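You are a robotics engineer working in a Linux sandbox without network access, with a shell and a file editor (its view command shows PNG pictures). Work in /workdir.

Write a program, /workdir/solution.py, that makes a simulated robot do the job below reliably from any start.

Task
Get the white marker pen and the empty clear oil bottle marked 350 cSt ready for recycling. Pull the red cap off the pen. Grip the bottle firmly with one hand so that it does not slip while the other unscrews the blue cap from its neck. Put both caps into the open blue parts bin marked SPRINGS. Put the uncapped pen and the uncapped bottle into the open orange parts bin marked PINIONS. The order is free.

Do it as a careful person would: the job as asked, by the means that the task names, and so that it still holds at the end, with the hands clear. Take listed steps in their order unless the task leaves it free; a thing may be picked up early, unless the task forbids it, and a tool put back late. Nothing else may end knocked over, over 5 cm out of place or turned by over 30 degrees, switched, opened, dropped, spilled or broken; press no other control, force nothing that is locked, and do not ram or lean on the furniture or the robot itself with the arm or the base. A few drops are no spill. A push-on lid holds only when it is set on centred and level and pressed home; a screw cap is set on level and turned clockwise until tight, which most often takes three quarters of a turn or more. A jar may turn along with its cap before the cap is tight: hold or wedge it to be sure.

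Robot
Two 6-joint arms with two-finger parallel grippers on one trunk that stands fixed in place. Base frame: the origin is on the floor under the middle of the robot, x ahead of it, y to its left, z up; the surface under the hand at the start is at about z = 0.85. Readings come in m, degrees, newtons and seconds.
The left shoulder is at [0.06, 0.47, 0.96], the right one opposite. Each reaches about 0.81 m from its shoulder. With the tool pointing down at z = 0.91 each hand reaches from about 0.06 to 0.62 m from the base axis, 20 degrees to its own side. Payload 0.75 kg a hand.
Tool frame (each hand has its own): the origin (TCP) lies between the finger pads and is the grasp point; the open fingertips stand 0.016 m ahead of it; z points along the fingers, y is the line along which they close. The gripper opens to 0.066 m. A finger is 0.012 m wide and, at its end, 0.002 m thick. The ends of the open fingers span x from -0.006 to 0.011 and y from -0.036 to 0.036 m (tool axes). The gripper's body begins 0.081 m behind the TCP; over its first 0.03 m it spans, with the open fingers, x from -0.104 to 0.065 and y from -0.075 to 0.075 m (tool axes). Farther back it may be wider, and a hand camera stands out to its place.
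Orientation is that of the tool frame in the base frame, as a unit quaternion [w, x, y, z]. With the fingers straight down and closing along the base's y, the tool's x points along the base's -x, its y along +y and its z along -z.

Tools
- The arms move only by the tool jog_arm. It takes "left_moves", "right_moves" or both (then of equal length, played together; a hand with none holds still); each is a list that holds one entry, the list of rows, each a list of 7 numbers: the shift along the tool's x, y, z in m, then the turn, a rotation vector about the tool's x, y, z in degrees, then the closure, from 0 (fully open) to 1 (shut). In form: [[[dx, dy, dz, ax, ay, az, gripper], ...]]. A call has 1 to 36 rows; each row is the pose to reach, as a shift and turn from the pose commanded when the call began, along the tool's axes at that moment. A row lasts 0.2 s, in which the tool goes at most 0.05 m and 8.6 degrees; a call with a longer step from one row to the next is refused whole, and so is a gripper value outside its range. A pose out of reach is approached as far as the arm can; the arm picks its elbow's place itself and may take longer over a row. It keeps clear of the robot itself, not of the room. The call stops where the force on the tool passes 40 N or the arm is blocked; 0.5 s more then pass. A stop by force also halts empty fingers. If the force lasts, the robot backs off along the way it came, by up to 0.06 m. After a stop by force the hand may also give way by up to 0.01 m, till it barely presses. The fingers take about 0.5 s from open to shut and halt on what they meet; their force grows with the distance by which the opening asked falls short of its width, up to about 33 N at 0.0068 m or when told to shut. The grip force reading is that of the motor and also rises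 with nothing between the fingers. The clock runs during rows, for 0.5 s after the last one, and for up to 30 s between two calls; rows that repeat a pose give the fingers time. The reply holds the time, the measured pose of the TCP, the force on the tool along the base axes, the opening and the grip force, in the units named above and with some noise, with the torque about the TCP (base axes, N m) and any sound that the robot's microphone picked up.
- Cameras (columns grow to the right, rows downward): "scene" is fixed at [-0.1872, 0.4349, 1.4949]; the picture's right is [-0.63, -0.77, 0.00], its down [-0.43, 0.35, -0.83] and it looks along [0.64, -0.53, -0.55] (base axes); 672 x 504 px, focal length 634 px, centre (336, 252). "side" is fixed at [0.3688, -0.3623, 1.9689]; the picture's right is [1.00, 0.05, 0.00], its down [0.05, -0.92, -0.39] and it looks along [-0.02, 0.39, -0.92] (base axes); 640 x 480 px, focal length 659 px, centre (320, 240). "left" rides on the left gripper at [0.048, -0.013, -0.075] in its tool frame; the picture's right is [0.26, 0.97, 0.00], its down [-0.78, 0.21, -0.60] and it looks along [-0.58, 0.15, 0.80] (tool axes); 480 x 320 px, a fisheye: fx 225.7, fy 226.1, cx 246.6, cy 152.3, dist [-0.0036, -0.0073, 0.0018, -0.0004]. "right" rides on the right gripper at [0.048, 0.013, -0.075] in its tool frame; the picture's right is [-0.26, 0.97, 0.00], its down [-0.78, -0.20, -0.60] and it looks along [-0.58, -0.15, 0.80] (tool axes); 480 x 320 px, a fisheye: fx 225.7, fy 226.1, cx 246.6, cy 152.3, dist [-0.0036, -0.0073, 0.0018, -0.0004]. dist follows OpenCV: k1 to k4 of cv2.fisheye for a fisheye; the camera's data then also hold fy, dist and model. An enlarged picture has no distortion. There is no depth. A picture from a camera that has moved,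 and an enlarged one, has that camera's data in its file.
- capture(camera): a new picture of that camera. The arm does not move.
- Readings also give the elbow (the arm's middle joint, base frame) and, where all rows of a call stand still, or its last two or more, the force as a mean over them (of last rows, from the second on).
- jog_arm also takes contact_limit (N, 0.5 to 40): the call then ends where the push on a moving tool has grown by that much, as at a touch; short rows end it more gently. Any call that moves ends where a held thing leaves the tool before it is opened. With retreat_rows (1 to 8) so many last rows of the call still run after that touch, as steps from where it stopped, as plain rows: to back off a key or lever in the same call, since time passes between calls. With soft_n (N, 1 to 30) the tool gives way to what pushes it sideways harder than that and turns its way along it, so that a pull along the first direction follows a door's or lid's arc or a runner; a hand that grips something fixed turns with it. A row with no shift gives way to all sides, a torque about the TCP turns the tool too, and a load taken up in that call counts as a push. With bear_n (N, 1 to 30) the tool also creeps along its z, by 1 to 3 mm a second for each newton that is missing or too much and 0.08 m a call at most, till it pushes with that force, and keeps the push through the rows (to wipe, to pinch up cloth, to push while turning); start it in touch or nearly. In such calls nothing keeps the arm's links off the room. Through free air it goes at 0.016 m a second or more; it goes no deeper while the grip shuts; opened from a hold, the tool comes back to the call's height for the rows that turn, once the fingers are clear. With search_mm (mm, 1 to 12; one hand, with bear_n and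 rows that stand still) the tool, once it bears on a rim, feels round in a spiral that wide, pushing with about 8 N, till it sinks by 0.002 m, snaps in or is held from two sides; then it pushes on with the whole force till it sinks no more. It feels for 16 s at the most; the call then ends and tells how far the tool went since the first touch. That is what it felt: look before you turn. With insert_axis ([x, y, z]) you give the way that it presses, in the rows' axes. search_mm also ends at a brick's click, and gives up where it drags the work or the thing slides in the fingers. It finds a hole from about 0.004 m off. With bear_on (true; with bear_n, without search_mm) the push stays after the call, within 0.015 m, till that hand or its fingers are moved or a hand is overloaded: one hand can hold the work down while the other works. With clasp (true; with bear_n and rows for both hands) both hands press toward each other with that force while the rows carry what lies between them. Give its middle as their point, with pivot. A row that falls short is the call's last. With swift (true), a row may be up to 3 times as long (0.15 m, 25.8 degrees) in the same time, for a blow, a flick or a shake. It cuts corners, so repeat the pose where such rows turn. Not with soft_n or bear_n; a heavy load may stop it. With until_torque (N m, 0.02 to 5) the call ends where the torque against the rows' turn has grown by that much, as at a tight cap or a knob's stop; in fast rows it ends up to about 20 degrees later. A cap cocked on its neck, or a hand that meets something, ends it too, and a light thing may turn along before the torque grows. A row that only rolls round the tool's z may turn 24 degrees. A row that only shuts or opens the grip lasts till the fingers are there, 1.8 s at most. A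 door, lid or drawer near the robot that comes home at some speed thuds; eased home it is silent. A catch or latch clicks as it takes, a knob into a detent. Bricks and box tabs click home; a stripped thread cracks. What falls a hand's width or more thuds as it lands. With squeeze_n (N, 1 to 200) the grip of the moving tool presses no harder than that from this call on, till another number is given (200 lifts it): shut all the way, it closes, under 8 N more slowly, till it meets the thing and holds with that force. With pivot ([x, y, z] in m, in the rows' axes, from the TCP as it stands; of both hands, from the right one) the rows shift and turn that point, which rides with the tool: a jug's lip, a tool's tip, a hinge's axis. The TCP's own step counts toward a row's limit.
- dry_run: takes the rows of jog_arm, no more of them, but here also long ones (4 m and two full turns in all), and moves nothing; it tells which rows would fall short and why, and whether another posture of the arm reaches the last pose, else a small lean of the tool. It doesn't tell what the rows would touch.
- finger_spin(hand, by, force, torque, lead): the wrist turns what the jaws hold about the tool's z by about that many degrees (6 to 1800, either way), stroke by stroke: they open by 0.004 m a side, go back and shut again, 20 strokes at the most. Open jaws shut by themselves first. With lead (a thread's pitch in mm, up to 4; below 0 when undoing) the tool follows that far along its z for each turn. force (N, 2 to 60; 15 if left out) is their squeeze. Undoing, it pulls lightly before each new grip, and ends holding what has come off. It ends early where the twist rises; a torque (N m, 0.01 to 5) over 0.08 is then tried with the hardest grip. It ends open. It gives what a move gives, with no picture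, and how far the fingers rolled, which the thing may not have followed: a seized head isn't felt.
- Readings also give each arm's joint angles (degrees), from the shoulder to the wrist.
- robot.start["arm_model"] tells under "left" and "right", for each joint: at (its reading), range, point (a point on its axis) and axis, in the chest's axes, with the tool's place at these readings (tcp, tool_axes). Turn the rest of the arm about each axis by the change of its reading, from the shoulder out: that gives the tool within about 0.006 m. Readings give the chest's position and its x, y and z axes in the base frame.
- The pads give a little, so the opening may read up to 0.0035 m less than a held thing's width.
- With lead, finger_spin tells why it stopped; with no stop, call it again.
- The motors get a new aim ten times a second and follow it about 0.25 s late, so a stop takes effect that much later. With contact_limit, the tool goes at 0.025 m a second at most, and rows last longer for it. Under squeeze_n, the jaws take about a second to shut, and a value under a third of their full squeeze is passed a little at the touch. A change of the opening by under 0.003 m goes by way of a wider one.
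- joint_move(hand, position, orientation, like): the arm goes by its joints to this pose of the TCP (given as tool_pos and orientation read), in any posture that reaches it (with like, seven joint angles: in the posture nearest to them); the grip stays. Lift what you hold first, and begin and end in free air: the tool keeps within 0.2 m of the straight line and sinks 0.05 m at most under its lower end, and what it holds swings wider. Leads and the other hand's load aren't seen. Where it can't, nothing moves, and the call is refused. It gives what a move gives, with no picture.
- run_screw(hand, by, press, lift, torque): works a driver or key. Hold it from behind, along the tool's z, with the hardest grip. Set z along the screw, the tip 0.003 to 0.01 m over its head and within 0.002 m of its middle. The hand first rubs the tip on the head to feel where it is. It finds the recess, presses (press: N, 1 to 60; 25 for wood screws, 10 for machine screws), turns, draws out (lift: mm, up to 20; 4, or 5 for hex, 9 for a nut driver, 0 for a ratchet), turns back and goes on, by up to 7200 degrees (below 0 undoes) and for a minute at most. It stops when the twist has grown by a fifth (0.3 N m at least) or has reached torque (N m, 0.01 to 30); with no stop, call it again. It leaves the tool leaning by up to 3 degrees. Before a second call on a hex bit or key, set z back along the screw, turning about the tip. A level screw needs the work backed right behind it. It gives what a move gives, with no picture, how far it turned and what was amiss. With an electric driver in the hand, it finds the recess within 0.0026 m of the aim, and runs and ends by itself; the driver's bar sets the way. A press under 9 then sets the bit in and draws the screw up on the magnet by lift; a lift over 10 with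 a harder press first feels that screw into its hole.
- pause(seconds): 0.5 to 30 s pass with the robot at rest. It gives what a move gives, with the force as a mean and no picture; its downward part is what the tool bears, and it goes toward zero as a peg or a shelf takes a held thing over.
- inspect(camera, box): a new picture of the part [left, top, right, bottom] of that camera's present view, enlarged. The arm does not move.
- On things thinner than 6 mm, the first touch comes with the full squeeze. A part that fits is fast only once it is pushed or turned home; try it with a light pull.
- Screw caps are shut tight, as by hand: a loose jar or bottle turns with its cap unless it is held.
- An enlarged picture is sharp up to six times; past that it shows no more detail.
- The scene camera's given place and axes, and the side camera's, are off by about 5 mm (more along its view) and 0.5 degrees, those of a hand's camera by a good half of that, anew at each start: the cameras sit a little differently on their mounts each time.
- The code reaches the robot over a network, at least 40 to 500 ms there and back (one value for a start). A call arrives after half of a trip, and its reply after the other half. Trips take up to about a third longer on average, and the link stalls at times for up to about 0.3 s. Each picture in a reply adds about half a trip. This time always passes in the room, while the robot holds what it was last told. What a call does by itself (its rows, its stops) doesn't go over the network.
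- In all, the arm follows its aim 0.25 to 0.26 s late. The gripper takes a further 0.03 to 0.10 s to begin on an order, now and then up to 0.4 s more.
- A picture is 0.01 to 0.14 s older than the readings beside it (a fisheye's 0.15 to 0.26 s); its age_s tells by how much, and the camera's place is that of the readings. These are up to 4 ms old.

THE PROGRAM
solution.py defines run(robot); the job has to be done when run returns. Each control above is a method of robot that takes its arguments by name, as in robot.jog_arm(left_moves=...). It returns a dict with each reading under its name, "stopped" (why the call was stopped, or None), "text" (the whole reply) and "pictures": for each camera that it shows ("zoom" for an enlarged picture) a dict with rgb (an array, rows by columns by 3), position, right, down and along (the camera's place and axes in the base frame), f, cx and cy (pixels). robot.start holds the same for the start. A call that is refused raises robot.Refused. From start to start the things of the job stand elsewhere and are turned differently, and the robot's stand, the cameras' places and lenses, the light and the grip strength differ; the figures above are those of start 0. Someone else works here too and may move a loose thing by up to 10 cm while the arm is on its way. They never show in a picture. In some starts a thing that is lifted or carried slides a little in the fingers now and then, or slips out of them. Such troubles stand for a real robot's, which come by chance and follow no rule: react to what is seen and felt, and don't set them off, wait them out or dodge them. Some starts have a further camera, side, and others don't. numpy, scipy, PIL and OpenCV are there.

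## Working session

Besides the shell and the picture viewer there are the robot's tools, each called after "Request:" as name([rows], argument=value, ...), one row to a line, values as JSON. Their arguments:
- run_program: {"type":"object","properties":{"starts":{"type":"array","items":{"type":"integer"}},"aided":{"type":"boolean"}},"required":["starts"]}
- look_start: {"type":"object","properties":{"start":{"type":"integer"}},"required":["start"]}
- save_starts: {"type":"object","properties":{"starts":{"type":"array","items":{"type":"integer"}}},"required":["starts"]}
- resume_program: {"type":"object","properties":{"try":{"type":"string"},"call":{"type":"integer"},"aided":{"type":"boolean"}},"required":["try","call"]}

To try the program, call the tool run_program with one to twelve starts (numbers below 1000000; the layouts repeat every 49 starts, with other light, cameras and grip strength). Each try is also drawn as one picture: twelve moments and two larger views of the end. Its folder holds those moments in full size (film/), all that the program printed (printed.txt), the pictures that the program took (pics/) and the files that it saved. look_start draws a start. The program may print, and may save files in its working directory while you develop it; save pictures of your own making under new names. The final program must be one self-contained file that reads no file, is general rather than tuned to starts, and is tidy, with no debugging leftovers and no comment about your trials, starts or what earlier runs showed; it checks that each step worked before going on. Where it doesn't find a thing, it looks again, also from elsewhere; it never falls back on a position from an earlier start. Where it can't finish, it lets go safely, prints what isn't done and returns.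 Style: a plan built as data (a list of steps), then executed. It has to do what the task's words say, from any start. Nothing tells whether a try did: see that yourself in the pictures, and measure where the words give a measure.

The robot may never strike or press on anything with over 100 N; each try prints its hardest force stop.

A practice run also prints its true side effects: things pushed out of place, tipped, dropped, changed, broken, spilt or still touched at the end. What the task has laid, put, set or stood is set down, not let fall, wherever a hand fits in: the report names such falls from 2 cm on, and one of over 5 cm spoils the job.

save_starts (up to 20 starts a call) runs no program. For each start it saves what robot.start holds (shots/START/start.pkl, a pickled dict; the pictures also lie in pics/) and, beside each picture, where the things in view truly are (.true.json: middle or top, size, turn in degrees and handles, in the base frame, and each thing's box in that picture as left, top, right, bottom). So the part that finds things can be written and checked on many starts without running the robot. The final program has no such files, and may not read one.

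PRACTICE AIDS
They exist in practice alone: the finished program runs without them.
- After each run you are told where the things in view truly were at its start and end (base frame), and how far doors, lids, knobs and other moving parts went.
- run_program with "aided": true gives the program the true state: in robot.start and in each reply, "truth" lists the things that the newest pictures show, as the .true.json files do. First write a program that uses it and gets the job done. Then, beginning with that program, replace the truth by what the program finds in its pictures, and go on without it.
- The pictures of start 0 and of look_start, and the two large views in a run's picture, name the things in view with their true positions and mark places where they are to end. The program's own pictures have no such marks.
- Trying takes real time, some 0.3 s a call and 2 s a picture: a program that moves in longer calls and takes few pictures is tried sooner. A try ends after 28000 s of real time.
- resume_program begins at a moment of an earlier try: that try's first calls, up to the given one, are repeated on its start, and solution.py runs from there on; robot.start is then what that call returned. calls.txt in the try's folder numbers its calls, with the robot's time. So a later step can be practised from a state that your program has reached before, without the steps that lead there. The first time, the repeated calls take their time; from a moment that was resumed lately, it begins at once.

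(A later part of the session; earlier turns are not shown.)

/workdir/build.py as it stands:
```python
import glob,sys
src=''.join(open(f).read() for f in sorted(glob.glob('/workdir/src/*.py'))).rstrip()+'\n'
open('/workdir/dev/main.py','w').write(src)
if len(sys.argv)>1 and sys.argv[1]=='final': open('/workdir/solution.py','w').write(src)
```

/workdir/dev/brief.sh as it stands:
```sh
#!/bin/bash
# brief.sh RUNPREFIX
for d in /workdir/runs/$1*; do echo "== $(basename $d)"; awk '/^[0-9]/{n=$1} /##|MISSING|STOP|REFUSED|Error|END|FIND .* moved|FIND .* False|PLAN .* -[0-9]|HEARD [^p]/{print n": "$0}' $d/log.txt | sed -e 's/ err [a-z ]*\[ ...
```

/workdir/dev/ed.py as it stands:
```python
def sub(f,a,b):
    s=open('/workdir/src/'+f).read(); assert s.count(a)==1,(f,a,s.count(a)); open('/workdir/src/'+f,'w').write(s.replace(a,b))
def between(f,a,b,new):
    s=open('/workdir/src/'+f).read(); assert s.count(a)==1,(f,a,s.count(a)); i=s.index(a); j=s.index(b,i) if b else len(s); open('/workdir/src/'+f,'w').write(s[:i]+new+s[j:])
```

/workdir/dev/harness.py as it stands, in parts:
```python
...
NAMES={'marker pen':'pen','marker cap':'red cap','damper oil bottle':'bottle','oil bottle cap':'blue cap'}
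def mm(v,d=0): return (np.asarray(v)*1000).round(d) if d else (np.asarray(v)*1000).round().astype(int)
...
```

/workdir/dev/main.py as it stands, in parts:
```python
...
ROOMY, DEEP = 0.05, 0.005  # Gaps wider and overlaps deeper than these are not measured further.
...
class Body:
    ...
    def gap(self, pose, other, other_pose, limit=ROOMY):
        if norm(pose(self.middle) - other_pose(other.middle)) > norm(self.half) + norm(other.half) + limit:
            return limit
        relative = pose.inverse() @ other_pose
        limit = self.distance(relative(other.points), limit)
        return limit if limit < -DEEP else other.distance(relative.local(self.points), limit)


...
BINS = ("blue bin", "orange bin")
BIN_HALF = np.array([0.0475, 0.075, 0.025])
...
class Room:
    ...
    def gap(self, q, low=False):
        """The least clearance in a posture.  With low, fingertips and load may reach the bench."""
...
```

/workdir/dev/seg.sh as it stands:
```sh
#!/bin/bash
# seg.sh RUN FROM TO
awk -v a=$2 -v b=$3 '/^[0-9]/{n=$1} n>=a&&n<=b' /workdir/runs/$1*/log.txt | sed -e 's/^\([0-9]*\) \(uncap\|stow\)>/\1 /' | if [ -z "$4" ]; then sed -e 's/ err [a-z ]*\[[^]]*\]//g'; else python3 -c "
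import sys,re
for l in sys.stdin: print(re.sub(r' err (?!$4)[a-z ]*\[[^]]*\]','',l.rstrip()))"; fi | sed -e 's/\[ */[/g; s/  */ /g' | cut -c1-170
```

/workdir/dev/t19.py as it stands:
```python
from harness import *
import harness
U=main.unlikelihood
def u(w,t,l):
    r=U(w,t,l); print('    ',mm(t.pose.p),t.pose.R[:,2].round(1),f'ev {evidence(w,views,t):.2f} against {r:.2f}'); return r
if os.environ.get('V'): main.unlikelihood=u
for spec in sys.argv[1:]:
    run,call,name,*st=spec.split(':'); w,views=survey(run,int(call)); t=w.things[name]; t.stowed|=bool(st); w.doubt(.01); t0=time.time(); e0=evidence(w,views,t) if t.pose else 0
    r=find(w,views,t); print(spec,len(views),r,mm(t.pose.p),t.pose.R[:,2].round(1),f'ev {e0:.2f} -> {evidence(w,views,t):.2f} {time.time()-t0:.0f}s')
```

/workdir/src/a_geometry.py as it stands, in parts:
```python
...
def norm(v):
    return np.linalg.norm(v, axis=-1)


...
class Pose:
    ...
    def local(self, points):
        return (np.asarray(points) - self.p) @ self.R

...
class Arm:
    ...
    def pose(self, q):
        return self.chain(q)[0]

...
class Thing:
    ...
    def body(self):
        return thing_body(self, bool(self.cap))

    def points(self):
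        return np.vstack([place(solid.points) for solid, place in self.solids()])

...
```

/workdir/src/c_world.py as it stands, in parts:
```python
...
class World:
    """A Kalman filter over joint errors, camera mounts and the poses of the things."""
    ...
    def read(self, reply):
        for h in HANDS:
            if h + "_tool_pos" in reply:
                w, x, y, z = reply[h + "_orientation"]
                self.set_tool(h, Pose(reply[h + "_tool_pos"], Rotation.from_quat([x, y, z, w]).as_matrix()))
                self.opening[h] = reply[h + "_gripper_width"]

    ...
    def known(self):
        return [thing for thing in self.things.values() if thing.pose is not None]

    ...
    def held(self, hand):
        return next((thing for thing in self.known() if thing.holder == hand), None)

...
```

```bash
cd /workdir/dev && export OMP_NUM_THREADS=1 && python3 - <<'E'
from ed import *
between('d_find.py','    total += 0.3 * any(thing.body()','    middle = pose(patch','''    for neighbour in [t for t in world.known() if t is not thing and not (t.holder or t.lost)]:
        if neighbour.name in BINS:
            outside = (abs(neighbour.pose.local(pose(thing.points()))[:, :2]) - BIN_HALF[:2]).max(axis=1)
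            total += 0.3 * (outside.min() < -0.008 and outside.max() > 0.002)
        else:
            total += 0.3 * (thing.body().gap(pose, neighbour.body(), neighbour.pose) < -DEEP)
''')
E
cd .. && python3 build.py && cd dev && V=1 python3 t19.py 019_start8:123:pen; cat t10.py; for r in 019_start12 019_start16; do grep -E "^[0-9]+ .*(travel|jaws)|PLAN" ../runs/$r/log.txt | head -48 | sed -e 's/ F\[[^]]*\]//g; s/uncap>//; s/stow>//; s/  */ /g; s/p\[[^]]*\]//; s/ w[0-9.]*//'| tr '\n' ';' ; echo; echo; done
```

```text
     [387 297 862] [-1. -0.  0.] ev 0.14 against 0.30
     [316 323 861] [ 0.8 -0.6 -0. ] ev 0.13 against 0.30
     [353 341 862] [-0.2 -1.   0. ] ev 0.25 against 0.30
     [331 262 861] [ 0.5  0.9 -0. ] ev 0.02 against 0.30
019_start8:123:pen 4 True [307 295 865] [ 1.  0. -0.] ev 0.16 -> 0.16 2s
from tools import *
import main
ev=main.evidence; LOG=[]
def evid(w,views,t):
    e=ev(w,views,t); LOG.append((e,w.where(t))); return e
main.evidence=evid
side=sys.argv[1]=='1'
for i in map(int,sys.argv[2:]):
    s,T=shot(i)
    if not side: del s['pictures']['side']
    w=World(s); views=[w.view(c,p) for c,p in s['pictures'].items()]; o=f'{i:2d}'; t0=time.time()
    for v in views: w.observe(v)
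    for n in ('orange bin','blue bin','bottle','pen'):
        LOG.clear(); t=w.things[n]; ok=find(w,views,t)
        if n not in T: o+=f' | {n} notruth {ok}'; continue
        def good(p): return norm(p.p-T[n].p)<.035 and (abs(p.R[:,0]@T[n].R[:,0])>.98 if n in BINS else p.R[:,2]@T[n].R[:,2]>.98)
        g=max([e for e,p in LOG if good(p)],default=-9); b=max([e for e,p in LOG if not good(p)],default=-9)
        o+=f' | {n[:3]} '+((f'{1000*norm(t.pose.p-T[n].p):3.0f}' if good(t.pose) else 'BAD') if ok else 'NO ')+f' {g:5.2f} {b:5.2f}'
    for v in views:
        w.aim(v)
        for t in w.known():
            sc=w.search(v,t,w.screens(v,t))
            if sc[2]>.5 and sc[1]<.55: o+=f' LOW {v.camera} {t.name} {sc[1]:.2f}'
    print(o,f'{time.time()-t0:.0f}s',flush=True)
 PLAN pick right pen 2.34 1s; PLAN meeting pen right 3.29 3s;3 fetch>take>make_way>park>travel L12  t17;4 fetch>take>travel R20  t22;11 fetch>take>shut>jaws R3  t32; PLAN meeting pen right 3.29 3s;15 travel R12  t43;18 take>travel L21  t50;26 take>shut>jaws L3  t61; PLAN release red cap blue bin 8.23 2s;32 release>make_way>travel L4  t70;33 release>travel R22  t76;34 release>travel R22  t81;35 release>travel R6  t84;43 release>jaws R3  t95; PLAN release pen orange bin 8.05 2s;49 release>make_way>park>travel R22  t109;50 release>make_way>park>travel R6  t111;51 release>travel L8  t114;58 release>jaws L3  t123; PLAN pick left bottle 2.50 1s; PLAN meeting bottle right 2.84 5s;64 fetch>take>travel L22  t139;65 fetch>take>travel L20  t144;71 fetch>take>shut>jaws L3  t153; PLAN meeting bottle right 2.82 4s;74 travel L22  t165;75 travel L18  t169;78 take>travel R18  t177;84 take>shut>jaws R3  t185;88 unscrew>jaws R3  t196;94 unscrew>shut>jaws R3  t209; PLAN release blue cap blue bin 8.36 2s;102 release>make_way>travel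 L4  t226;103 release>travel R22  t232;104 release>travel R11  t235;111 release>jaws R3  t245; PLAN release bottle orange bin 7.88 2s;119 release>make_way>park>travel R14  t266;120 release>travel L22  t271;121 release>travel L6  t274;129 release>jaws L3  t285;133 park>travel L17  t294;

 PLAN pick right pen 1.10 0s; PLAN meeting pen right 3.25 5s; PLAN pick left pen 1.66 0s; PLAN meeting pen right 3.31 2s; PLAN pick left pen -3.38 0s; PLAN pick right pen 1.68 0s; PLAN meeting pen left 3.25 2s;3 fetch>take>make_way>park>travel R16  t22;4 fetch>take>travel L22  t28;5 fetch>take>travel L2  t29;12 fetch>take>shut>jaws L3  t37; PLAN meeting pen right 3.30 2s;15 travel L17  t45;18 take>travel R18  t51;25 take>shut>jaws R3  t58; PLAN release red cap blue bin 8.21 1s;34 release>make_way>travel L4  t73;35 release>travel R14  t77;43 release>jaws R3  t84; PLAN release pen orange bin 8.48 1s;49 release>make_way>park>travel R15  t94;50 release>travel L21  t99;58 release>jaws L3  t106; PLAN pick left bottle 2.17 1s; PLAN meeting bottle right 2.79 4s;64 fetch>take>travel L22  t119;65 fetch>take>travel L22  t124;66 fetch>take>travel L3  t126;72 fetch>take>shut>jaws L3  t132; PLAN meeting bottle right 2.71 4s;75 travel L22  t143;76 travel L4  t144;79 take>travel R18  t150;85 take>shut>jaws R3  t157;89 unscrew>jaws R3  t166;95 unscrew>shut>jaws R3  t177; PLAN release blue cap blue bin 8.40 2s;103 release>make_way>travel L4  t190;104 release>travel R22  t195;105 release>travel R2  t196;112 release>jaws R3  t204; PLAN release bottle orange bin 7.91 2s;120 release>make_way>park>travel R15  t220;121 release>travel L14  t224;128 release>jaws L3  t231;132 park>travel L13  t238; PLAN pick right blue cap 2.70 1s; PLAN release blue cap blue bin 8.45 1s;
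```

Request:
run_program(starts=[69,112,220,1014,5036,70024], aided=true)

```text
start 69: the program ran to its end; ended at 210 s after 130 calls; force stops 0; side effects: none; picture: runs/020_start69/film.png
truly, at the start (base frame, m): marker pen middle [0.51, -0.059, 0.858], turned 0.0 degrees; marker cap middle [0.51, -0.112, 0.859], turned 0.0 degrees; parts bin middle [0.417, -0.093, 0.875], turned 10.0 degrees; parts bin middle [0.446, 0.102, 0.875], turned -115.0 degrees; damper oil bottle middle [0.506, 0.286, 0.905], turned -162.0 degrees; oil bottle cap middle [0.506, 0.286, 0.955], turned -162.0 degrees; microfibre cloth middle [0.673, -0.737, 0.853], its own corners [[0.563, -0.644, 0.853], [0.578, -0.841, 0.853], [0.776, -0.827, 0.856], [0.761, -0.63, 0.853]], 100% lying open; dusting brush middle [0.638, -0.444, 0.858], turned -20.0 degrees; rear axle middle [0.649, 0.042, 0.904], turned to 0.0 degrees (shut 0.0, open 360.0); wheel hub middle [0.649, 0.004, 0.904], turned to 0.0 degrees (shut 0.0, open 360.0); sponge middle [0.75, -0.55, 0.869]; pinion gear middle [0.671, 0.017, 0.907], turned to -0.0 degrees (shut 0.0, open 360.0); battery pack middle [0.65, 0.47, 0.862], turned -83.0 degrees
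truly, at the end (base frame, m): marker pen middle [0.449, 0.127, 0.863], turned 80.0 degrees; marker cap middle [0.429, -0.098, 0.863], turned -80.0 degrees; parts bin middle [0.418, -0.098, 0.875], turned 8.0 degrees; parts bin middle [0.444, 0.101, 0.875], turned -115.0 degrees; damper oil bottle middle [0.449, 0.087, 0.873], turned 83.0 degrees; oil bottle cap middle [0.405, -0.056, 0.862], turned 43.0 degrees; lap timer reset key middle [0.658, 0.627, 0.866], slid to -0.0 (shut 0.0, open 0.001); lap timer start key middle [0.658, 0.653, 0.866], slid to -0.0 (shut 0.0, open 0.001); battery pack middle [0.65, 0.47, 0.862], turned -83.0 degrees; pocket lap timer middle [0.67, 0.64, 0.859], turned -90.0 degrees; dusting brush middle [0.638, -0.444, 0.858], turned -20.0 degrees; microfibre cloth middle [0.673, -0.737, 0.853], its own corners [[0.563, -0.644, 0.853], [0.578, -0.841, 0.853], [0.776, -0.827, 0.856], [0.761, -0.63, 0.853]], 100% lying open
truly, parts that move: rear axle turns from 0 (shut) to 360 (open) degrees: 0 at the start, 0 to 0 on the way, 0 at the end; wheel hub turns from 0 (shut) to 360 (open) degrees: 0 at the start, 0 to 0 on the way, 0 at the end; pinion gear turns from 0 (shut) to 360 (open) degrees: -0 at the start, -0 to -0 on the way, -0 at the end; lap timer reset key slides from 0 (shut) to 1 (open) mm: -0 at the start, -0 to -0 on the way, -0 at the end; lap timer start key slides from 0 (shut) to 1 (open) mm: -0 at the start, -0 to -0 on the way, -0 at the end; tie rod turns from -15 (shut) to 15 (open) degrees: 0 at the start, 0 to 0 on the way, 0 at the end
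Done: both caps are in the blue bin, the pen and the bottle in the orange bin.

start 112: the program ran to its end; ended at 233 s after 134 calls; force stops 0; side effects: none; picture: runs/020_start112/film.png
truly, at the start (base frame, m): marker pen middle [0.51, -0.109, 0.858], turned 0.0 degrees; marker cap middle [0.51, -0.162, 0.859], turned 0.0 degrees; parts bin middle [0.406, -0.143, 0.875], turned -161.0 degrees; parts bin middle [0.386, 0.093, 0.875], turned -157.0 degrees; damper oil bottle middle [0.512, 0.121, 0.905], turned -162.0 degrees; oil bottle cap middle [0.512, 0.121, 0.955], turned -162.0 degrees
truly, at the end (base frame, m): marker pen middle [0.411, 0.108, 0.863], turned -164.0 degrees; marker cap middle [0.389, -0.241, 0.863], turned 115.0 degrees; parts bin middle [0.394, -0.238, 0.875], turned -159.0 degrees; parts bin middle [0.384, 0.094, 0.875], turned -157.0 degrees; damper oil bottle middle [0.389, 0.094, 0.873], turned 15.0 degrees; oil bottle cap middle [0.416, -0.268, 0.862], turned 83.0 degrees; dusting brush middle [0.638, -0.494, 0.858], turned -20.0 degrees; pocket lap timer middle [0.67, 0.59, 0.859], turned -90.0 degrees; battery pack middle [0.65, 0.42, 0.862], turned -83.0 degrees; microfibre cloth middle [0.673, -0.787, 0.853], its own corners [[0.563, -0.694, 0.853], [0.578, -0.891, 0.853], [0.775, -0.877, 0.856], [0.761, -0.68, 0.853]], 100% lying open; spur gear middle [0.66, -0.354, 0.859], turned -90.0 degrees
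truly, parts that move: wheel hub turns from 0 (shut) to 360 (open) degrees: 0 at the start, 0 to 0 on the way, 0 at the end; lap timer reset key slides from 0 (shut) to 1 (open) mm: -0 at the start, -0 to -0 on the way, -0 at the end; pinion gear turns from 0 (shut) to 360 (open) degrees: -0 at the start, -0 to -0 on the way, -0 at the end; rear axle turns from 0 (shut) to 360 (open) degrees: 0 at the start, 0 to 0 on the way, 0 at the end; stub axle turns from 0 (shut) to 360 (open) degrees: -0 at the start, -0 to -0 on the way, -0 at the end; tie rod turns from -15 (shut) to 15 (open) degrees: -0 at the start, -0 to -0 on the way, 0 at the end
Done: both caps are in the blue bin, the pen and the bottle in the orange bin.

start 220: the program ran to its end; ended at 244 s after 139 calls; force stops 0; side effects: none; picture: runs/020_start220/film.png
truly, at the start (base frame, m): marker pen middle [0.46, -0.109, 0.858], turned 0.0 degrees; marker cap middle [0.46, -0.162, 0.859], turned 0.0 degrees; parts bin middle [0.348, -0.192, 0.875], turned -119.0 degrees; parts bin middle [0.298, 0.116, 0.875], turned 135.0 degrees; damper oil bottle middle [0.431, 0.272, 0.905], turned -50.0 degrees; oil bottle cap middle [0.431, 0.272, 0.955], turned -50.0 degrees; wheel hub middle [0.599, -0.046, 0.904], turned to 0.0 degrees (shut 0.0, open 360.0); rear axle middle [0.599, -0.008, 0.904], turned to 0.0 degrees (shut 0.0, open 360.0); pinion gear middle [0.621, -0.033, 0.907], turned to -0.0 degrees (shut 0.0, open 360.0); battery pack middle [0.6, 0.42, 0.862], turned -83.0 degrees; cleaning swab middle [0.665, 0.252, 0.855], turned -22.0 degrees; battery pack middle [0.668, 0.375, 0.862], turned -86.0 degrees; plus battery plug middle [0.672, 0.035, 0.913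], turned -69.0 degrees
truly, at the end (base frame, m): marker pen middle [0.284, 0.14, 0.863], turned -52.0 degrees; marker cap middle [0.3, -0.191, 0.863], turned -119.0 degrees; parts bin middle [0.348, -0.192, 0.875], turned -119.0 degrees; parts bin middle [0.298, 0.116, 0.875], turned 135.0 degrees; damper oil bottle middle [0.3, 0.105, 0.873], turned -56.0 degrees; oil bottle cap middle [0.357, -0.198, 0.862], turned -144.0 degrees; lap timer start key middle [0.608, 0.603, 0.866], slid to -0.0 (shut 0.0, open 0.001); lap timer reset key middle [0.608, 0.577, 0.866], slid to -0.0 (shut 0.0, open 0.001); dusting brush middle [0.588, -0.494, 0.858], turned -20.0 degrees; pocket lap timer middle [0.62, 0.59, 0.859], turned -90.0 degrees; battery pack middle [0.6, 0.42, 0.862], turned -83.0 degrees; sponge middle [0.7, -0.6, 0.869]; transmitter steering wheel middle [0.767, 0.53, 1.005], turned to 0.0 degrees (shut 0.0, open 35.0); spur gear middle [0.61, -0.354, 0.859], turned -90.0 degrees; microfibre cloth middle [0.623, -0.787, 0.853], its own corners [[0.513, -0.694, 0.853], [0.528, -0.891, 0.853], [0.725, -0.876, 0.856], [0.711, -0.68, 0.853]], 100% lying open; parts tray middle [0.61, -0.33, 0.863], turned -90.0 degrees
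truly, parts that move: wheel hub turns from 0 (shut) to 360 (open) degrees: 0 at the start, 0 to 0 on the way, 0 at the end; rear axle turns from 0 (shut) to 360 (open) degrees: 0 at the start, 0 to 0 on the way, 0 at the end; pinion gear turns from 0 (shut) to 360 (open) degrees: -0 at the start, -0 to -0 on the way, -0 at the end; lap timer reset key slides from 0 (shut) to 1 (open) mm: -0 at the start, -0 to -0 on the way, -0 at the end; lap timer start key slides from 0 (shut) to 1 (open) mm: -0 at the start, -0 to -0 on the way, -0 at the end; transmitter steering wheel turns from 0 (shut) to 35 (open) degrees: 0 at the start, 0 to 0 on the way, 0 at the end; tools drawer slides from 0 (shut) to 380 (open) mm: 0 at the start, 0 to 0 on the way, 0 at the end; transmitter power switch slides from 0 (shut) to 10 (open) mm: 0 at the start, 0 to 0 on the way, 0 at the end
Done: both caps are in the blue bin, the pen and the bottle in the orange bin.

start 1014: the program ran to its end; ended at 227 s after 127 calls; force stops 0; side effects: none; picture: runs/020_start1014/film.png
truly, at the start (base frame, m): marker pen middle [0.46, -0.059, 0.858], turned 0.0 degrees; marker cap middle [0.46, -0.112, 0.859], turned 0.0 degrees; parts bin middle [0.305, -0.075, 0.875], turned -109.0 degrees; parts bin middle [0.288, 0.167, 0.875], turned 172.0 degrees; damper oil bottle middle [0.413, 0.337, 0.905], turned 153.0 degrees; oil bottle cap middle [0.413, 0.337, 0.955], turned 153.0 degrees; battery pack middle [0.6, 0.47, 0.862], turned -83.0 degrees; battery pack middle [0.668, 0.425, 0.862], turned -86.0 degrees; cleaning swab middle [0.665, 0.302, 0.855], turned -22.0 degrees; dusting brush middle [0.588, -0.444, 0.858], turned -20.0 degrees; lap timer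 reset key middle [0.608, 0.627, 0.866], slid to -0.0 (shut 0.0, open 0.001)
truly, at the end (base frame, m): marker pen middle [0.319, 0.161, 0.863], turned 168.0 degrees; marker cap middle [0.306, -0.068, 0.863], turned -8.0 degrees; parts bin middle [0.305, -0.075, 0.875], turned -109.0 degrees; parts bin middle [0.288, 0.167, 0.875], turned 172.0 degrees; damper oil bottle middle [0.281, 0.177, 0.873], turned 166.0 degrees; oil bottle cap middle [0.272, -0.076, 0.862], turned 98.0 degrees; lap timer reset key middle [0.608, 0.627, 0.866], slid to -0.0 (shut 0.0, open 0.001); lap timer start key middle [0.608, 0.653, 0.866], slid to -0.0 (shut 0.0, open 0.001); battery pack middle [0.6, 0.47, 0.862], turned -83.0 degrees; pocket lap timer middle [0.62, 0.64, 0.859], turned -90.0 degrees; dusting brush middle [0.588, -0.444, 0.858], turned -20.0 degrees; microfibre cloth middle [0.623, -0.737, 0.853], its own corners [[0.513, -0.644, 0.853], [0.528, -0.84, 0.853], [0.726, -0.826, 0.856], [0.711, -0.63, 0.853]], 100% lying open; transmitter steering wheel middle [0.767, 0.58, 1.005], turned to 0.0 degrees (shut 0.0, open 35.0); sponge middle [0.7, -0.55, 0.869]; battery pack middle [0.668, 0.425, 0.862], turned -86.0 degrees; kitchen scale tare button middle [0.654, 0.785, 0.869], slid to -0.0 (shut 0.0, open 0.002)
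truly, parts that move: lap timer reset key slides from 0 (shut) to 1 (open) mm: -0 at the start, -0 to -0 on the way, -0 at the end; lap timer start key slides from 0 (shut) to 1 (open) mm: -0 at the start, -0 to -0 on the way, -0 at the end; transmitter steering wheel turns from 0 (shut) to 35 (open) degrees: 0 at the start, 0 to 0 on the way, 0 at the end; kitchen scale tare button slides from 0 (shut) to 2 (open) mm: -0 at the start, -0 to -0 on the way, -0 at the end; transmitter power switch slides from 0 (shut) to 10 (open) mm: 0 at the start, 0 to 0 on the way, 0 at the end; wheel hub turns from 0 (shut) to 360 (open) degrees: 0 at the start, 0 to 0 on the way, 0 at the end; pinion gear turns from 0 (shut) to 360 (open) degrees: -0 at the start, -0 to -0 on the way, -0 at the end; rear axle turns from 0 (shut) to 360 (open) degrees: 0 at the start, 0 to 0 on the way, 0 at the end
Done: both caps are in the blue bin, the pen and the bottle in the orange bin.

start 5036: the program ran to its end; ended at 209 s after 126 calls; force stops 0; side effects: none; picture: runs/020_start5036/film.png
truly, at the start (base frame, m): marker pen middle [0.46, -0.059, 0.858], turned 0.0 degrees; marker cap middle [0.46, -0.112, 0.859], turned 0.0 degrees; parts bin middle [0.334, -0.104, 0.875], turned -84.0 degrees; parts bin middle [0.347, 0.158, 0.875], turned 3.0 degrees; damper oil bottle middle [0.432, 0.284, 0.905], turned -145.0 degrees; oil bottle cap middle [0.432, 0.284, 0.955], turned -145.0 degrees; wheel hub middle [0.599, 0.004, 0.904], turned to 0.0 degrees (shut 0.0, open 360.0); rear axle middle [0.599, 0.042, 0.904], turned to 0.0 degrees (shut 0.0, open 360.0); battery pack middle [0.6, 0.47, 0.862], turned -83.0 degrees; pinion gear middle [0.621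, 0.017, 0.907], turned to -0.0 degrees (shut 0.0, open 360.0); cleaning swab middle [0.665, 0.302, 0.855], turned -22.0 degrees; battery pack middle [0.668, 0.425, 0.862], turned -86.0 degrees; plus battery plug middle [0.672, 0.085, 0.913], turned -69.0 degrees; spur gear middle [0.61, -0.254, 0.859], turned -90.0 degrees; plus battery lead middle [0.703, 0.078, 0.914]; minus battery lead middle [0.701, 0.069, 0.903]
truly, at the end (base frame, m): marker pen middle [0.312, 0.164, 0.863], turned -177.0 degrees; marker cap middle [0.366, -0.096, 0.863], turned -148.0 degrees; parts bin middle [0.34, -0.104, 0.875], turned -84.0 degrees; parts bin middle [0.345, 0.158, 0.875], turned 4.0 degrees; damper oil bottle middle [0.363, 0.166, 0.873], turned 2.0 degrees; oil bottle cap middle [0.324, -0.118, 0.862], turned 4.0 degrees; lap timer reset key middle [0.608, 0.627, 0.866], slid to -0.0 (shut 0.0, open 0.001); lap timer start key middle [0.608, 0.653, 0.866], slid to -0.0 (shut 0.0, open 0.001); pocket lap timer middle [0.62, 0.64, 0.859], turned -90.0 degrees; battery pack middle [0.6, 0.47, 0.862], turned -83.0 degrees; dusting brush middle [0.588, -0.444, 0.858], turned -20.0 degrees; microfibre cloth middle [0.623, -0.737, 0.853], its own corners [[0.513, -0.644, 0.853], [0.528, -0.84, 0.853], [0.726, -0.826, 0.856], [0.711, -0.63, 0.853]], 100% lying open; transmitter steering wheel middle [0.767, 0.58, 1.005], turned to 0.0 degrees (shut 0.0, open 35.0); battery pack middle [0.668, 0.425, 0.862], turned -86.0 degrees; spur gear middle [0.61, -0.304, 0.859], turned -90.0 degrees; transmitter power switch middle [0.805, 0.538, 1.043], slid to 0.0 (shut 0.0, open 0.01)
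truly, parts that move: wheel hub turns from 0 (shut) to 360 (open) degrees: 0 at the start, 0 to 0 on the way, 0 at the end; rear axle turns from 0 (shut) to 360 (open) degrees: 0 at the start, 0 to 0 on the way, 0 at the end; pinion gear turns from 0 (shut) to 360 (open) degrees: -0 at the start, -0 to -0 on the way, -0 at the end; lap timer reset key slides from 0 (shut) to 1 (open) mm: -0 at the start, -0 to -0 on the way, -0 at the end; lap timer start key slides from 0 (shut) to 1 (open) mm: -0 at the start, -0 to -0 on the way, -0 at the end; transmitter steering wheel turns from 0 (shut) to 35 (open) degrees: 0 at the start, 0 to 0 on the way, 0 at the end; transmitter power switch slides from 0 (shut) to 10 (open) mm: 0 at the start, 0 to 0 on the way, 0 at the end
Done: both caps are in the blue bin, the pen and the bottle in the orange bin.

start 70024: the program ran to its end; ended at 261 s after 127 calls; force stops 0; side effects: none; picture: runs/020_start70024/film.png
truly, at the start (base frame, m): marker pen middle [0.46, -0.059, 0.858], turned 0.0 degrees; marker cap middle [0.46, -0.112, 0.859], turned 0.0 degrees; parts bin middle [0.298, -0.121, 0.875], turned 31.0 degrees; parts bin middle [0.297, 0.189, 0.875], turned 161.0 degrees; damper oil bottle middle [0.444, 0.141, 0.905], turned -46.0 degrees; oil bottle cap middle [0.444, 0.141, 0.955], turned -46.0 degrees; wheel hub middle [0.599, 0.004, 0.904], turned to 0.0 degrees (shut 0.0, open 360.0); rear axle middle [0.599, 0.042, 0.904], turned to 0.0 degrees (shut 0.0, open 360.0); pinion gear middle [0.621, 0.017, 0.907], turned to -0.0 degrees (shut 0.0, open 360.0); plus battery plug middle [0.672, 0.085, 0.913], turned -69.0 degrees; spur gear middle [0.61, -0.254, 0.859],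 turned -90.0 degrees
truly, at the end (base frame, m): marker pen middle [0.277, 0.197, 0.863], turned 159.0 degrees; marker cap middle [0.286, -0.113, 0.863], turned 112.0 degrees; parts bin middle [0.299, -0.123, 0.875], turned 31.0 degrees; parts bin middle [0.299, 0.189, 0.875], turned 161.0 degrees; damper oil bottle middle [0.313, 0.178, 0.873], turned 161.0 degrees; oil bottle cap middle [0.304, -0.151, 0.862], turned 24.0 degrees; pocket lap timer middle [0.62, 0.64, 0.859], turned -90.0 degrees; battery pack middle [0.6, 0.47, 0.862], turned -83.0 degrees; dusting brush middle [0.588, -0.444, 0.858], turned -20.0 degrees; microfibre cloth middle [0.623, -0.737, 0.853], its own corners [[0.513, -0.644, 0.853], [0.528, -0.841, 0.853], [0.726, -0.826, 0.856], [0.711, -0.63, 0.853]], 100% lying open; spur gear middle [0.61, -0.304, 0.859], turned -90.0 degrees
truly, parts that move: wheel hub turns from 0 (shut) to 360 (open) degrees: 0 at the start, 0 to 0 on the way, 0 at the end; rear axle turns from 0 (shut) to 360 (open) degrees: 0 at the start, 0 to 0 on the way, 0 at the end; pinion gear turns from 0 (shut) to 360 (open) degrees: -0 at the start, -0 to -0 on the way, -0 at the end; transmitter power switch slides from 0 (shut) to 10 (open) mm: 0 at the start, 0 to 0 on the way, 0 at the end; lap timer reset key slides from 0 (shut) to 1 (open) mm: -0 at the start, -0 to -0 on the way, -0 at the end
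Done: both caps are in the blue bin, the pen and the bottle in the orange bin.
```

```bash
cd /workdir; dev/brief.sh 020 130; for d in runs/020*; do ls $d/ov | grep -c side; done
```

```text
== 020_start1014
127:    FIND pen True 1s at [322 168 862] z[0.2 1.  0. ] ev 0.25 moved [19 -5 -4] 
127: ## Done: both caps are in the blue bin, the pen and the bottle in the orange bin.
127: END real 665s cpu 49 {'capture': 147, 'jog_arm': 466} {'left': [0.14, 0.96, 0.48, 0.22, 0.2, 0.16], 'right': [0.17, 1.07, 0.5
== 020_start112
2:    PLAN pick left pen -3.38 0s
2:    PLAN pick left pen -3.38 0s
32:    seen orange bin,bottle,pen MISSING blue bin
35:    FIND blue bin True 0s at [ 393 -248  875] z[0. 0. 1.] ev 0.41 moved [ -11 -100   -1] 
134: ## Done: both caps are in the blue bin, the pen and the bottle in the orange bin.
134: END real 729s cpu 57 {'capture': 136, 'jog_arm': 518} {'left': [0.15, 1.25, 0.4, 0.15, 0.22, 0.22], 'right': [0.15, 1.21, 0.3
== 020_start220
2:    PLAN pick left pen -3.38 0s
2:    PLAN pick left pen -3.38 0s
35:    seen blue bin,red cap MISSING pen tool[-1  0 -3]
38:    FIND pen True 1s at [-7  0 10] z[-1.  -0.  -0.1] ev 0.19 moved [3 0 1] 
48:    seen blue bin,red cap[-7 -4  0] MISSING pen
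51:    FIND pen True 2s at [-10   0   7] z[-1. -0. -0.] ev 0.27 moved [0 0 0] 
139: ## Done: both caps are in the blue bin, the pen and the bottle in the orange bin.
139: END real 756s cpu 58 {'capture': 160, 'jog_arm': 522} {'left': [0.12, 1.04, 0.59, 0.16, 0.22, 0.2], 'right': [0.12, 1.13, 0.4
== 020_start5036
126: ## Done: both caps are in the blue bin, the pen and the bottle in the orange bin.
126: END real 692s cpu 53 {'capture': 131, 'jog_arm': 491} {'left': [0.11, 0.95, 0.45, 0.14, 0.22, 0.15], 'right': [0.12, 1.09, 0.
== 020_start69
2:    PLAN pick left pen -3.38 0s
2:    PLAN pick left pen -3.38 0s
2:    PLAN pick right pen -0.53 0s
128:    seen blue cap,blue bin,orange bin,bottle,red cap MISSING pen
130:    FIND pen True 1s at [450 121 862] z[ 1.  -0.1  0. ] ev 0.29 moved [0 0 0] 
130: ## Done: both caps are in the blue bin, the pen and the bottle in the orange bin.
130: END real 684s cpu 51 {'capture': 119, 'jog_arm': 499} {'left': [0.1, 1.11, 0.41, 0.19, 0.16, 0.25], 'right': [0.14, 1.18, 0.5
== 020_start70024
127: ## Done: both caps are in the blue bin, the pen and the bottle in the orange bin.
127: END real 722s cpu 50 {'capture': 163, 'jog_arm': 506} {'left': [0.12, 0.96, 0.57, 0.13, 0.24, 0.14], 'right': [0.07, 1.13, 0.
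8
8
10
8
8
8
```

```bash
cd /workdir/dev && export OMP_NUM_THREADS=1 && cat > slides.py <<'E'
from harness import *
import glob
for f in sorted(glob.glob(f'/workdir/runs/{sys.argv[1]}*/events.pkl')):
    start,ev=pickle.load(open(f,'rb')); w=World(start); held={}; last={}; o=''; n=0
    for e in ev:
        if e[0]=='see': held={k:v[1] for k,v in e[4]['things'].items() if v[1]}; continue
        n+=1; r=e[1]; w.read(r)
        for t in r.get('truth') or []:
            k=NAMES.get(t['name'])
            if k in held and 'clock' in r and w.opening[held[k]]<{'bottle':.037,'blue cap':.027}.get(k,.018):
                p=w.arms[held[k]].pose(w.q[held[k]]).local(t['centre']); key=(k,held[k])
                if key in last and norm(p-last[key])>.004: o+=f' {n}:{k}{mm(p-last[key])}'
                last[key]=p
    print(f.split('/')[3],o)
E
python3 slides.py 019; python3 slides.py 020; ../dev/seg.sh 020_start220 28 39 pen
```

```text
019_start10  25:pen[73  2  0] 90:bottle[-7 -1 -3] 96:blue cap[-6 -5  1] 97:blue cap[-3  4  0]
019_start11  26:pen[46  1 52] 32:red cap[-12  -4   8] 33:red cap[-5 -4  4] 99:blue cap[15 11  7] 100:blue cap[ 2 -4  2] 117:bottle[ 4 -5  2]
019_start12  27:pen[64  0 41] 33:red cap[ 7 -4  0] 34:red cap[ 0  2 -4] 51:pen[ 5  1 -2] 75:bottle[ 4 -5  4] 103:blue cap[ 3 -4 -2] 120:bottle[-6  4 -1]
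019_start16  35:red cap[-10  -6   9] 50:pen[ -9 -12  10] 104:blue cap[11 -6 12] 121:bottle[-1 -3  2]
019_start4  26:pen[63 -1 37] 32:red cap[ 2  3 -4] 33:red cap[ 2 -9 -5] 34:red cap[ 4  0 -1] 50:pen[-3 -2  1] 103:blue cap[-7 -2 -3]
019_start5  26:pen[71  8 23] 32:red cap[-5  2  3] 33:red cap[-4 -2  0] 47:pen[18 -2  5] 48:pen[ 0 -6  1] 72:bottle[ 5 12  5] 100:bottle[-3 -2  2] 101:blue cap[-3  7  5] 115:bottle[-16 -13  -9]
019_start6  29:pen[67 -5 35]
019_start8  25:pen[ 54 -12  48]
020_start1014  25:pen[63  6 46] 31:red cap[ 6 -3 -2] 45:pen[ 5 -1  1]
020_start112  29:pen[70  0 -2] 37:red cap[ 8 -6 -5] 52:pen[-6 11 -3] 119:bottle[ 2  8 -2] 120:bottle[-3 -6 -3]
020_start220  17:pen[11  2 -1] 33:pen[-4  1 -1] 34:red cap[ -7 -11 -11] 56:pen[-3 -3  9] 109:blue cap[  5 -17  -9] 123:bottle[ -5 -10   1]
020_start5036  26:pen[56  4 47] 32:red cap[ 3  3 -2] 33:red cap[-1 -3 -3] 47:pen[-4 -4  2] 81:bottle[ 0  1 -5] 98:blue cap[ 2  3 -2] 112:bottle[1 7 0] 113:bottle[-4  3  1]
020_start69  26:pen[ 69 -10  26]
020_start70024  26:pen[ 61 -10  47] 32:red cap[ 5 -5  6] 46:pen[ 8  3 -1] 98:blue cap[-3  2  7] 113:bottle[ 1 -3  4]
28 pull>shove L4 p[189 -85 947] F[0 -20 -1] w13.6 R4 p[303 -158 982] F[4 8 -1] w15.4 HEARD pop t71
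29 check_load>look left
 seen blue bin,red cap[1 0 -3] err pen[-2 -7 1]
30 check_load>look right
 seen blue bin err pen[-4 -7 1]
31 locate>look scene
 seen blue bin,orange bin,bottle err pen[-4 -7 1]
32 locate>look side
 seen blue bin,orange bin,bottle err pen[-4 -7 1]
 PLAN release red cap blue bin 2.68 0s
33 release>make_way>travel R9 p[442 -357 979] F[-16 -4 -4] w15.4 t76
34 release>travel L9 p[301 -187 960] F[-3 8 2] w13.6 t78
35 release>check>confirm>look left
 seen blue bin,red cap MISSING pen tool[-1 0 -3] err pen[-3 -9 0]
36 release>check>confirm>look scene
 seen orange bin,bottle err pen[-3 -9 0]
37 release>check>confirm>look side
 seen blue bin,orange bin,bottle,red cap err pen[-3 -9 0]
38 release>check>confirm>look right
 seen err pen[-5 -8 1]
 FIND pen True 1s at [-7 0 10] z[-1. -0. -0.1] ev 0.19 moved [3 0 1] err pen[-5 -11 0]
39 release>glide L3 p[300 -188 934] F[2 -8 7] w13.6 t83
 off [0 -1 -4] 0.6deg
```

```bash
cd /workdir && dev/seg.sh 020_start220 0 56 "red cap" | grep -v "^ off" | cut -c1-120 | grep -E "PLAN|TRUE|jaws|travel|FIND"; grep -h "PLAN" runs/019*/log.txt runs/020*/log.txt | awk '{k=$2" "$3" "$4; if($2=="pick")next; if($2=="meeting")k=$2" "$3; v[k]=v[k]" "$(NF-1)} END{for(k in v)print k":"v[k]}'
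```

```text
 FIND blue bin True 5s at [348 -191 875] z[0. -0. 1.] ev 0.45
 FIND orange bin True 5s at [299 120 875] z[-0. 0. 1.] ev 0.44
 FIND pen True 4s at [466 -112 858] z[-0. -1. -0.] ev 0.54 
 FIND bottle True 17s at [437 274 905] z[0. -0. 1.] ev 0.34 
 TRUE pen at [460 -109 858] 0.0 90
 TRUE bin at [348 -192 875] -119.0
 TRUE bin at [298 116 875] 135.0
 TRUE bottle at [431 272 905] -50.0 0
 PLAN pick right pen 1.75 1s
 PLAN meeting pen right 3.16 4s
 PLAN pick left pen -3.38 0s
 PLAN pick left pen -3.38 0s
 PLAN pick right pen 2.55 1s
 PLAN meeting pen left 2.87 1s
3 fetch>take>make_way>park>travel L11 p[382 587 1107] F[-12 -5 -9] w65.9 t27
4 fetch>take>travel R15 p[460 -88 926] F[-18 -16 -4] w33.0 t31
13 fetch>take>shut>jaws R3 p[460 -99 868] F[-7 -6 5] w15.5 t42
 PLAN meeting pen left 2.78 2s
16 travel R22 p[361 -120 976] F[14 14 1] w15.5 t51
17 travel R15 p[276 -140 984] F[4 7 -3] w15.5 t55
20 take>travel L21 p[158 -86 994] F[0 11 2] w33.0 t62
27 take>shut>jaws L3 p[217 -110 958] F[2 -14 0] w13.6 t69
 PLAN release red cap blue bin 2.68 0s
33 release>make_way>travel R9 p[442 -357 979] F[-16 -4 -4] w15.4 t76
34 release>travel L9 p[301 -187 960] F[-3 8 2] w13.6 t78
 FIND pen True 1s at [-7 0 10] z[-1. -0. -0.1] ev 0.19 moved [3 0 1] err red cap[-2 -7 0]
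45 release>jaws L3 p[298 -186 893] F[0 -3 -2] w22.5 t89
 TRUE red cap at [300 -191 863] -119.0 90
 FIND pen True 2s at [-10 0 7] z[-1. -0. -0.] ev 0.27 moved [0 0 0] 
 PLAN release pen orange bin 6.04 1s
54 release>make_way>park>travel L22 p[383 580 1117] F[-11 -4 -12] w22.5 t104
55 release>make_way>park>travel L1 p[383 591 1120] F[-12 -6 -12] w22.5 t104
56 release>travel R15 p[283 123 961] F[-13 -25 -7] w15.5 t108
release blue cap: 8.34 6.85 6.99 6.81 7.64 -0.58 8.44 8.36 8.40 8.45 8.44 8.31 8.45 8.35 8.38 8.24 6.36 -0.58 -0.54 6.92 7.00 8.43 8.09 8.11 8.41 8.37 8.17 8.38
meeting bottle: 2.88 2.85 2.73 2.66 2.84 2.82 2.79 2.71 2.69 2.76 2.71 2.69 2.81 2.72 2.88 2.85 2.79 2.77 2.72 2.74 2.77 2.78 2.73 2.68 2.73 2.76 2.89 2.84
release bottle orange: 7.81 7.87 7.88 7.91 7.94 7.91 7.93 7.91 7.75 7.93 6.32 7.73 7.64 7.75
release pen orange: 8.29 8.27 8.05 8.48 8.00 8.34 8.15 8.14 7.99 8.38 8.09 8.37 8.41 8.46 8.37 6.04 8.10 7.88 8.25
meeting pen: 3.18 3.22 3.29 3.28 3.29 3.29 3.25 3.31 3.25 3.30 3.29 3.31 3.27 3.30 3.28 3.28 3.29 3.28 3.28 3.32 3.18 3.18 3.09 3.16 2.87 2.78 3.30 3.30 3.26 3.26 3.30 3.33
release red cap: 8.45 8.23 8.23 8.21 8.23 8.31 8.36 8.28 8.28 8.45 2.68 8.24 8.42 8.29
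```

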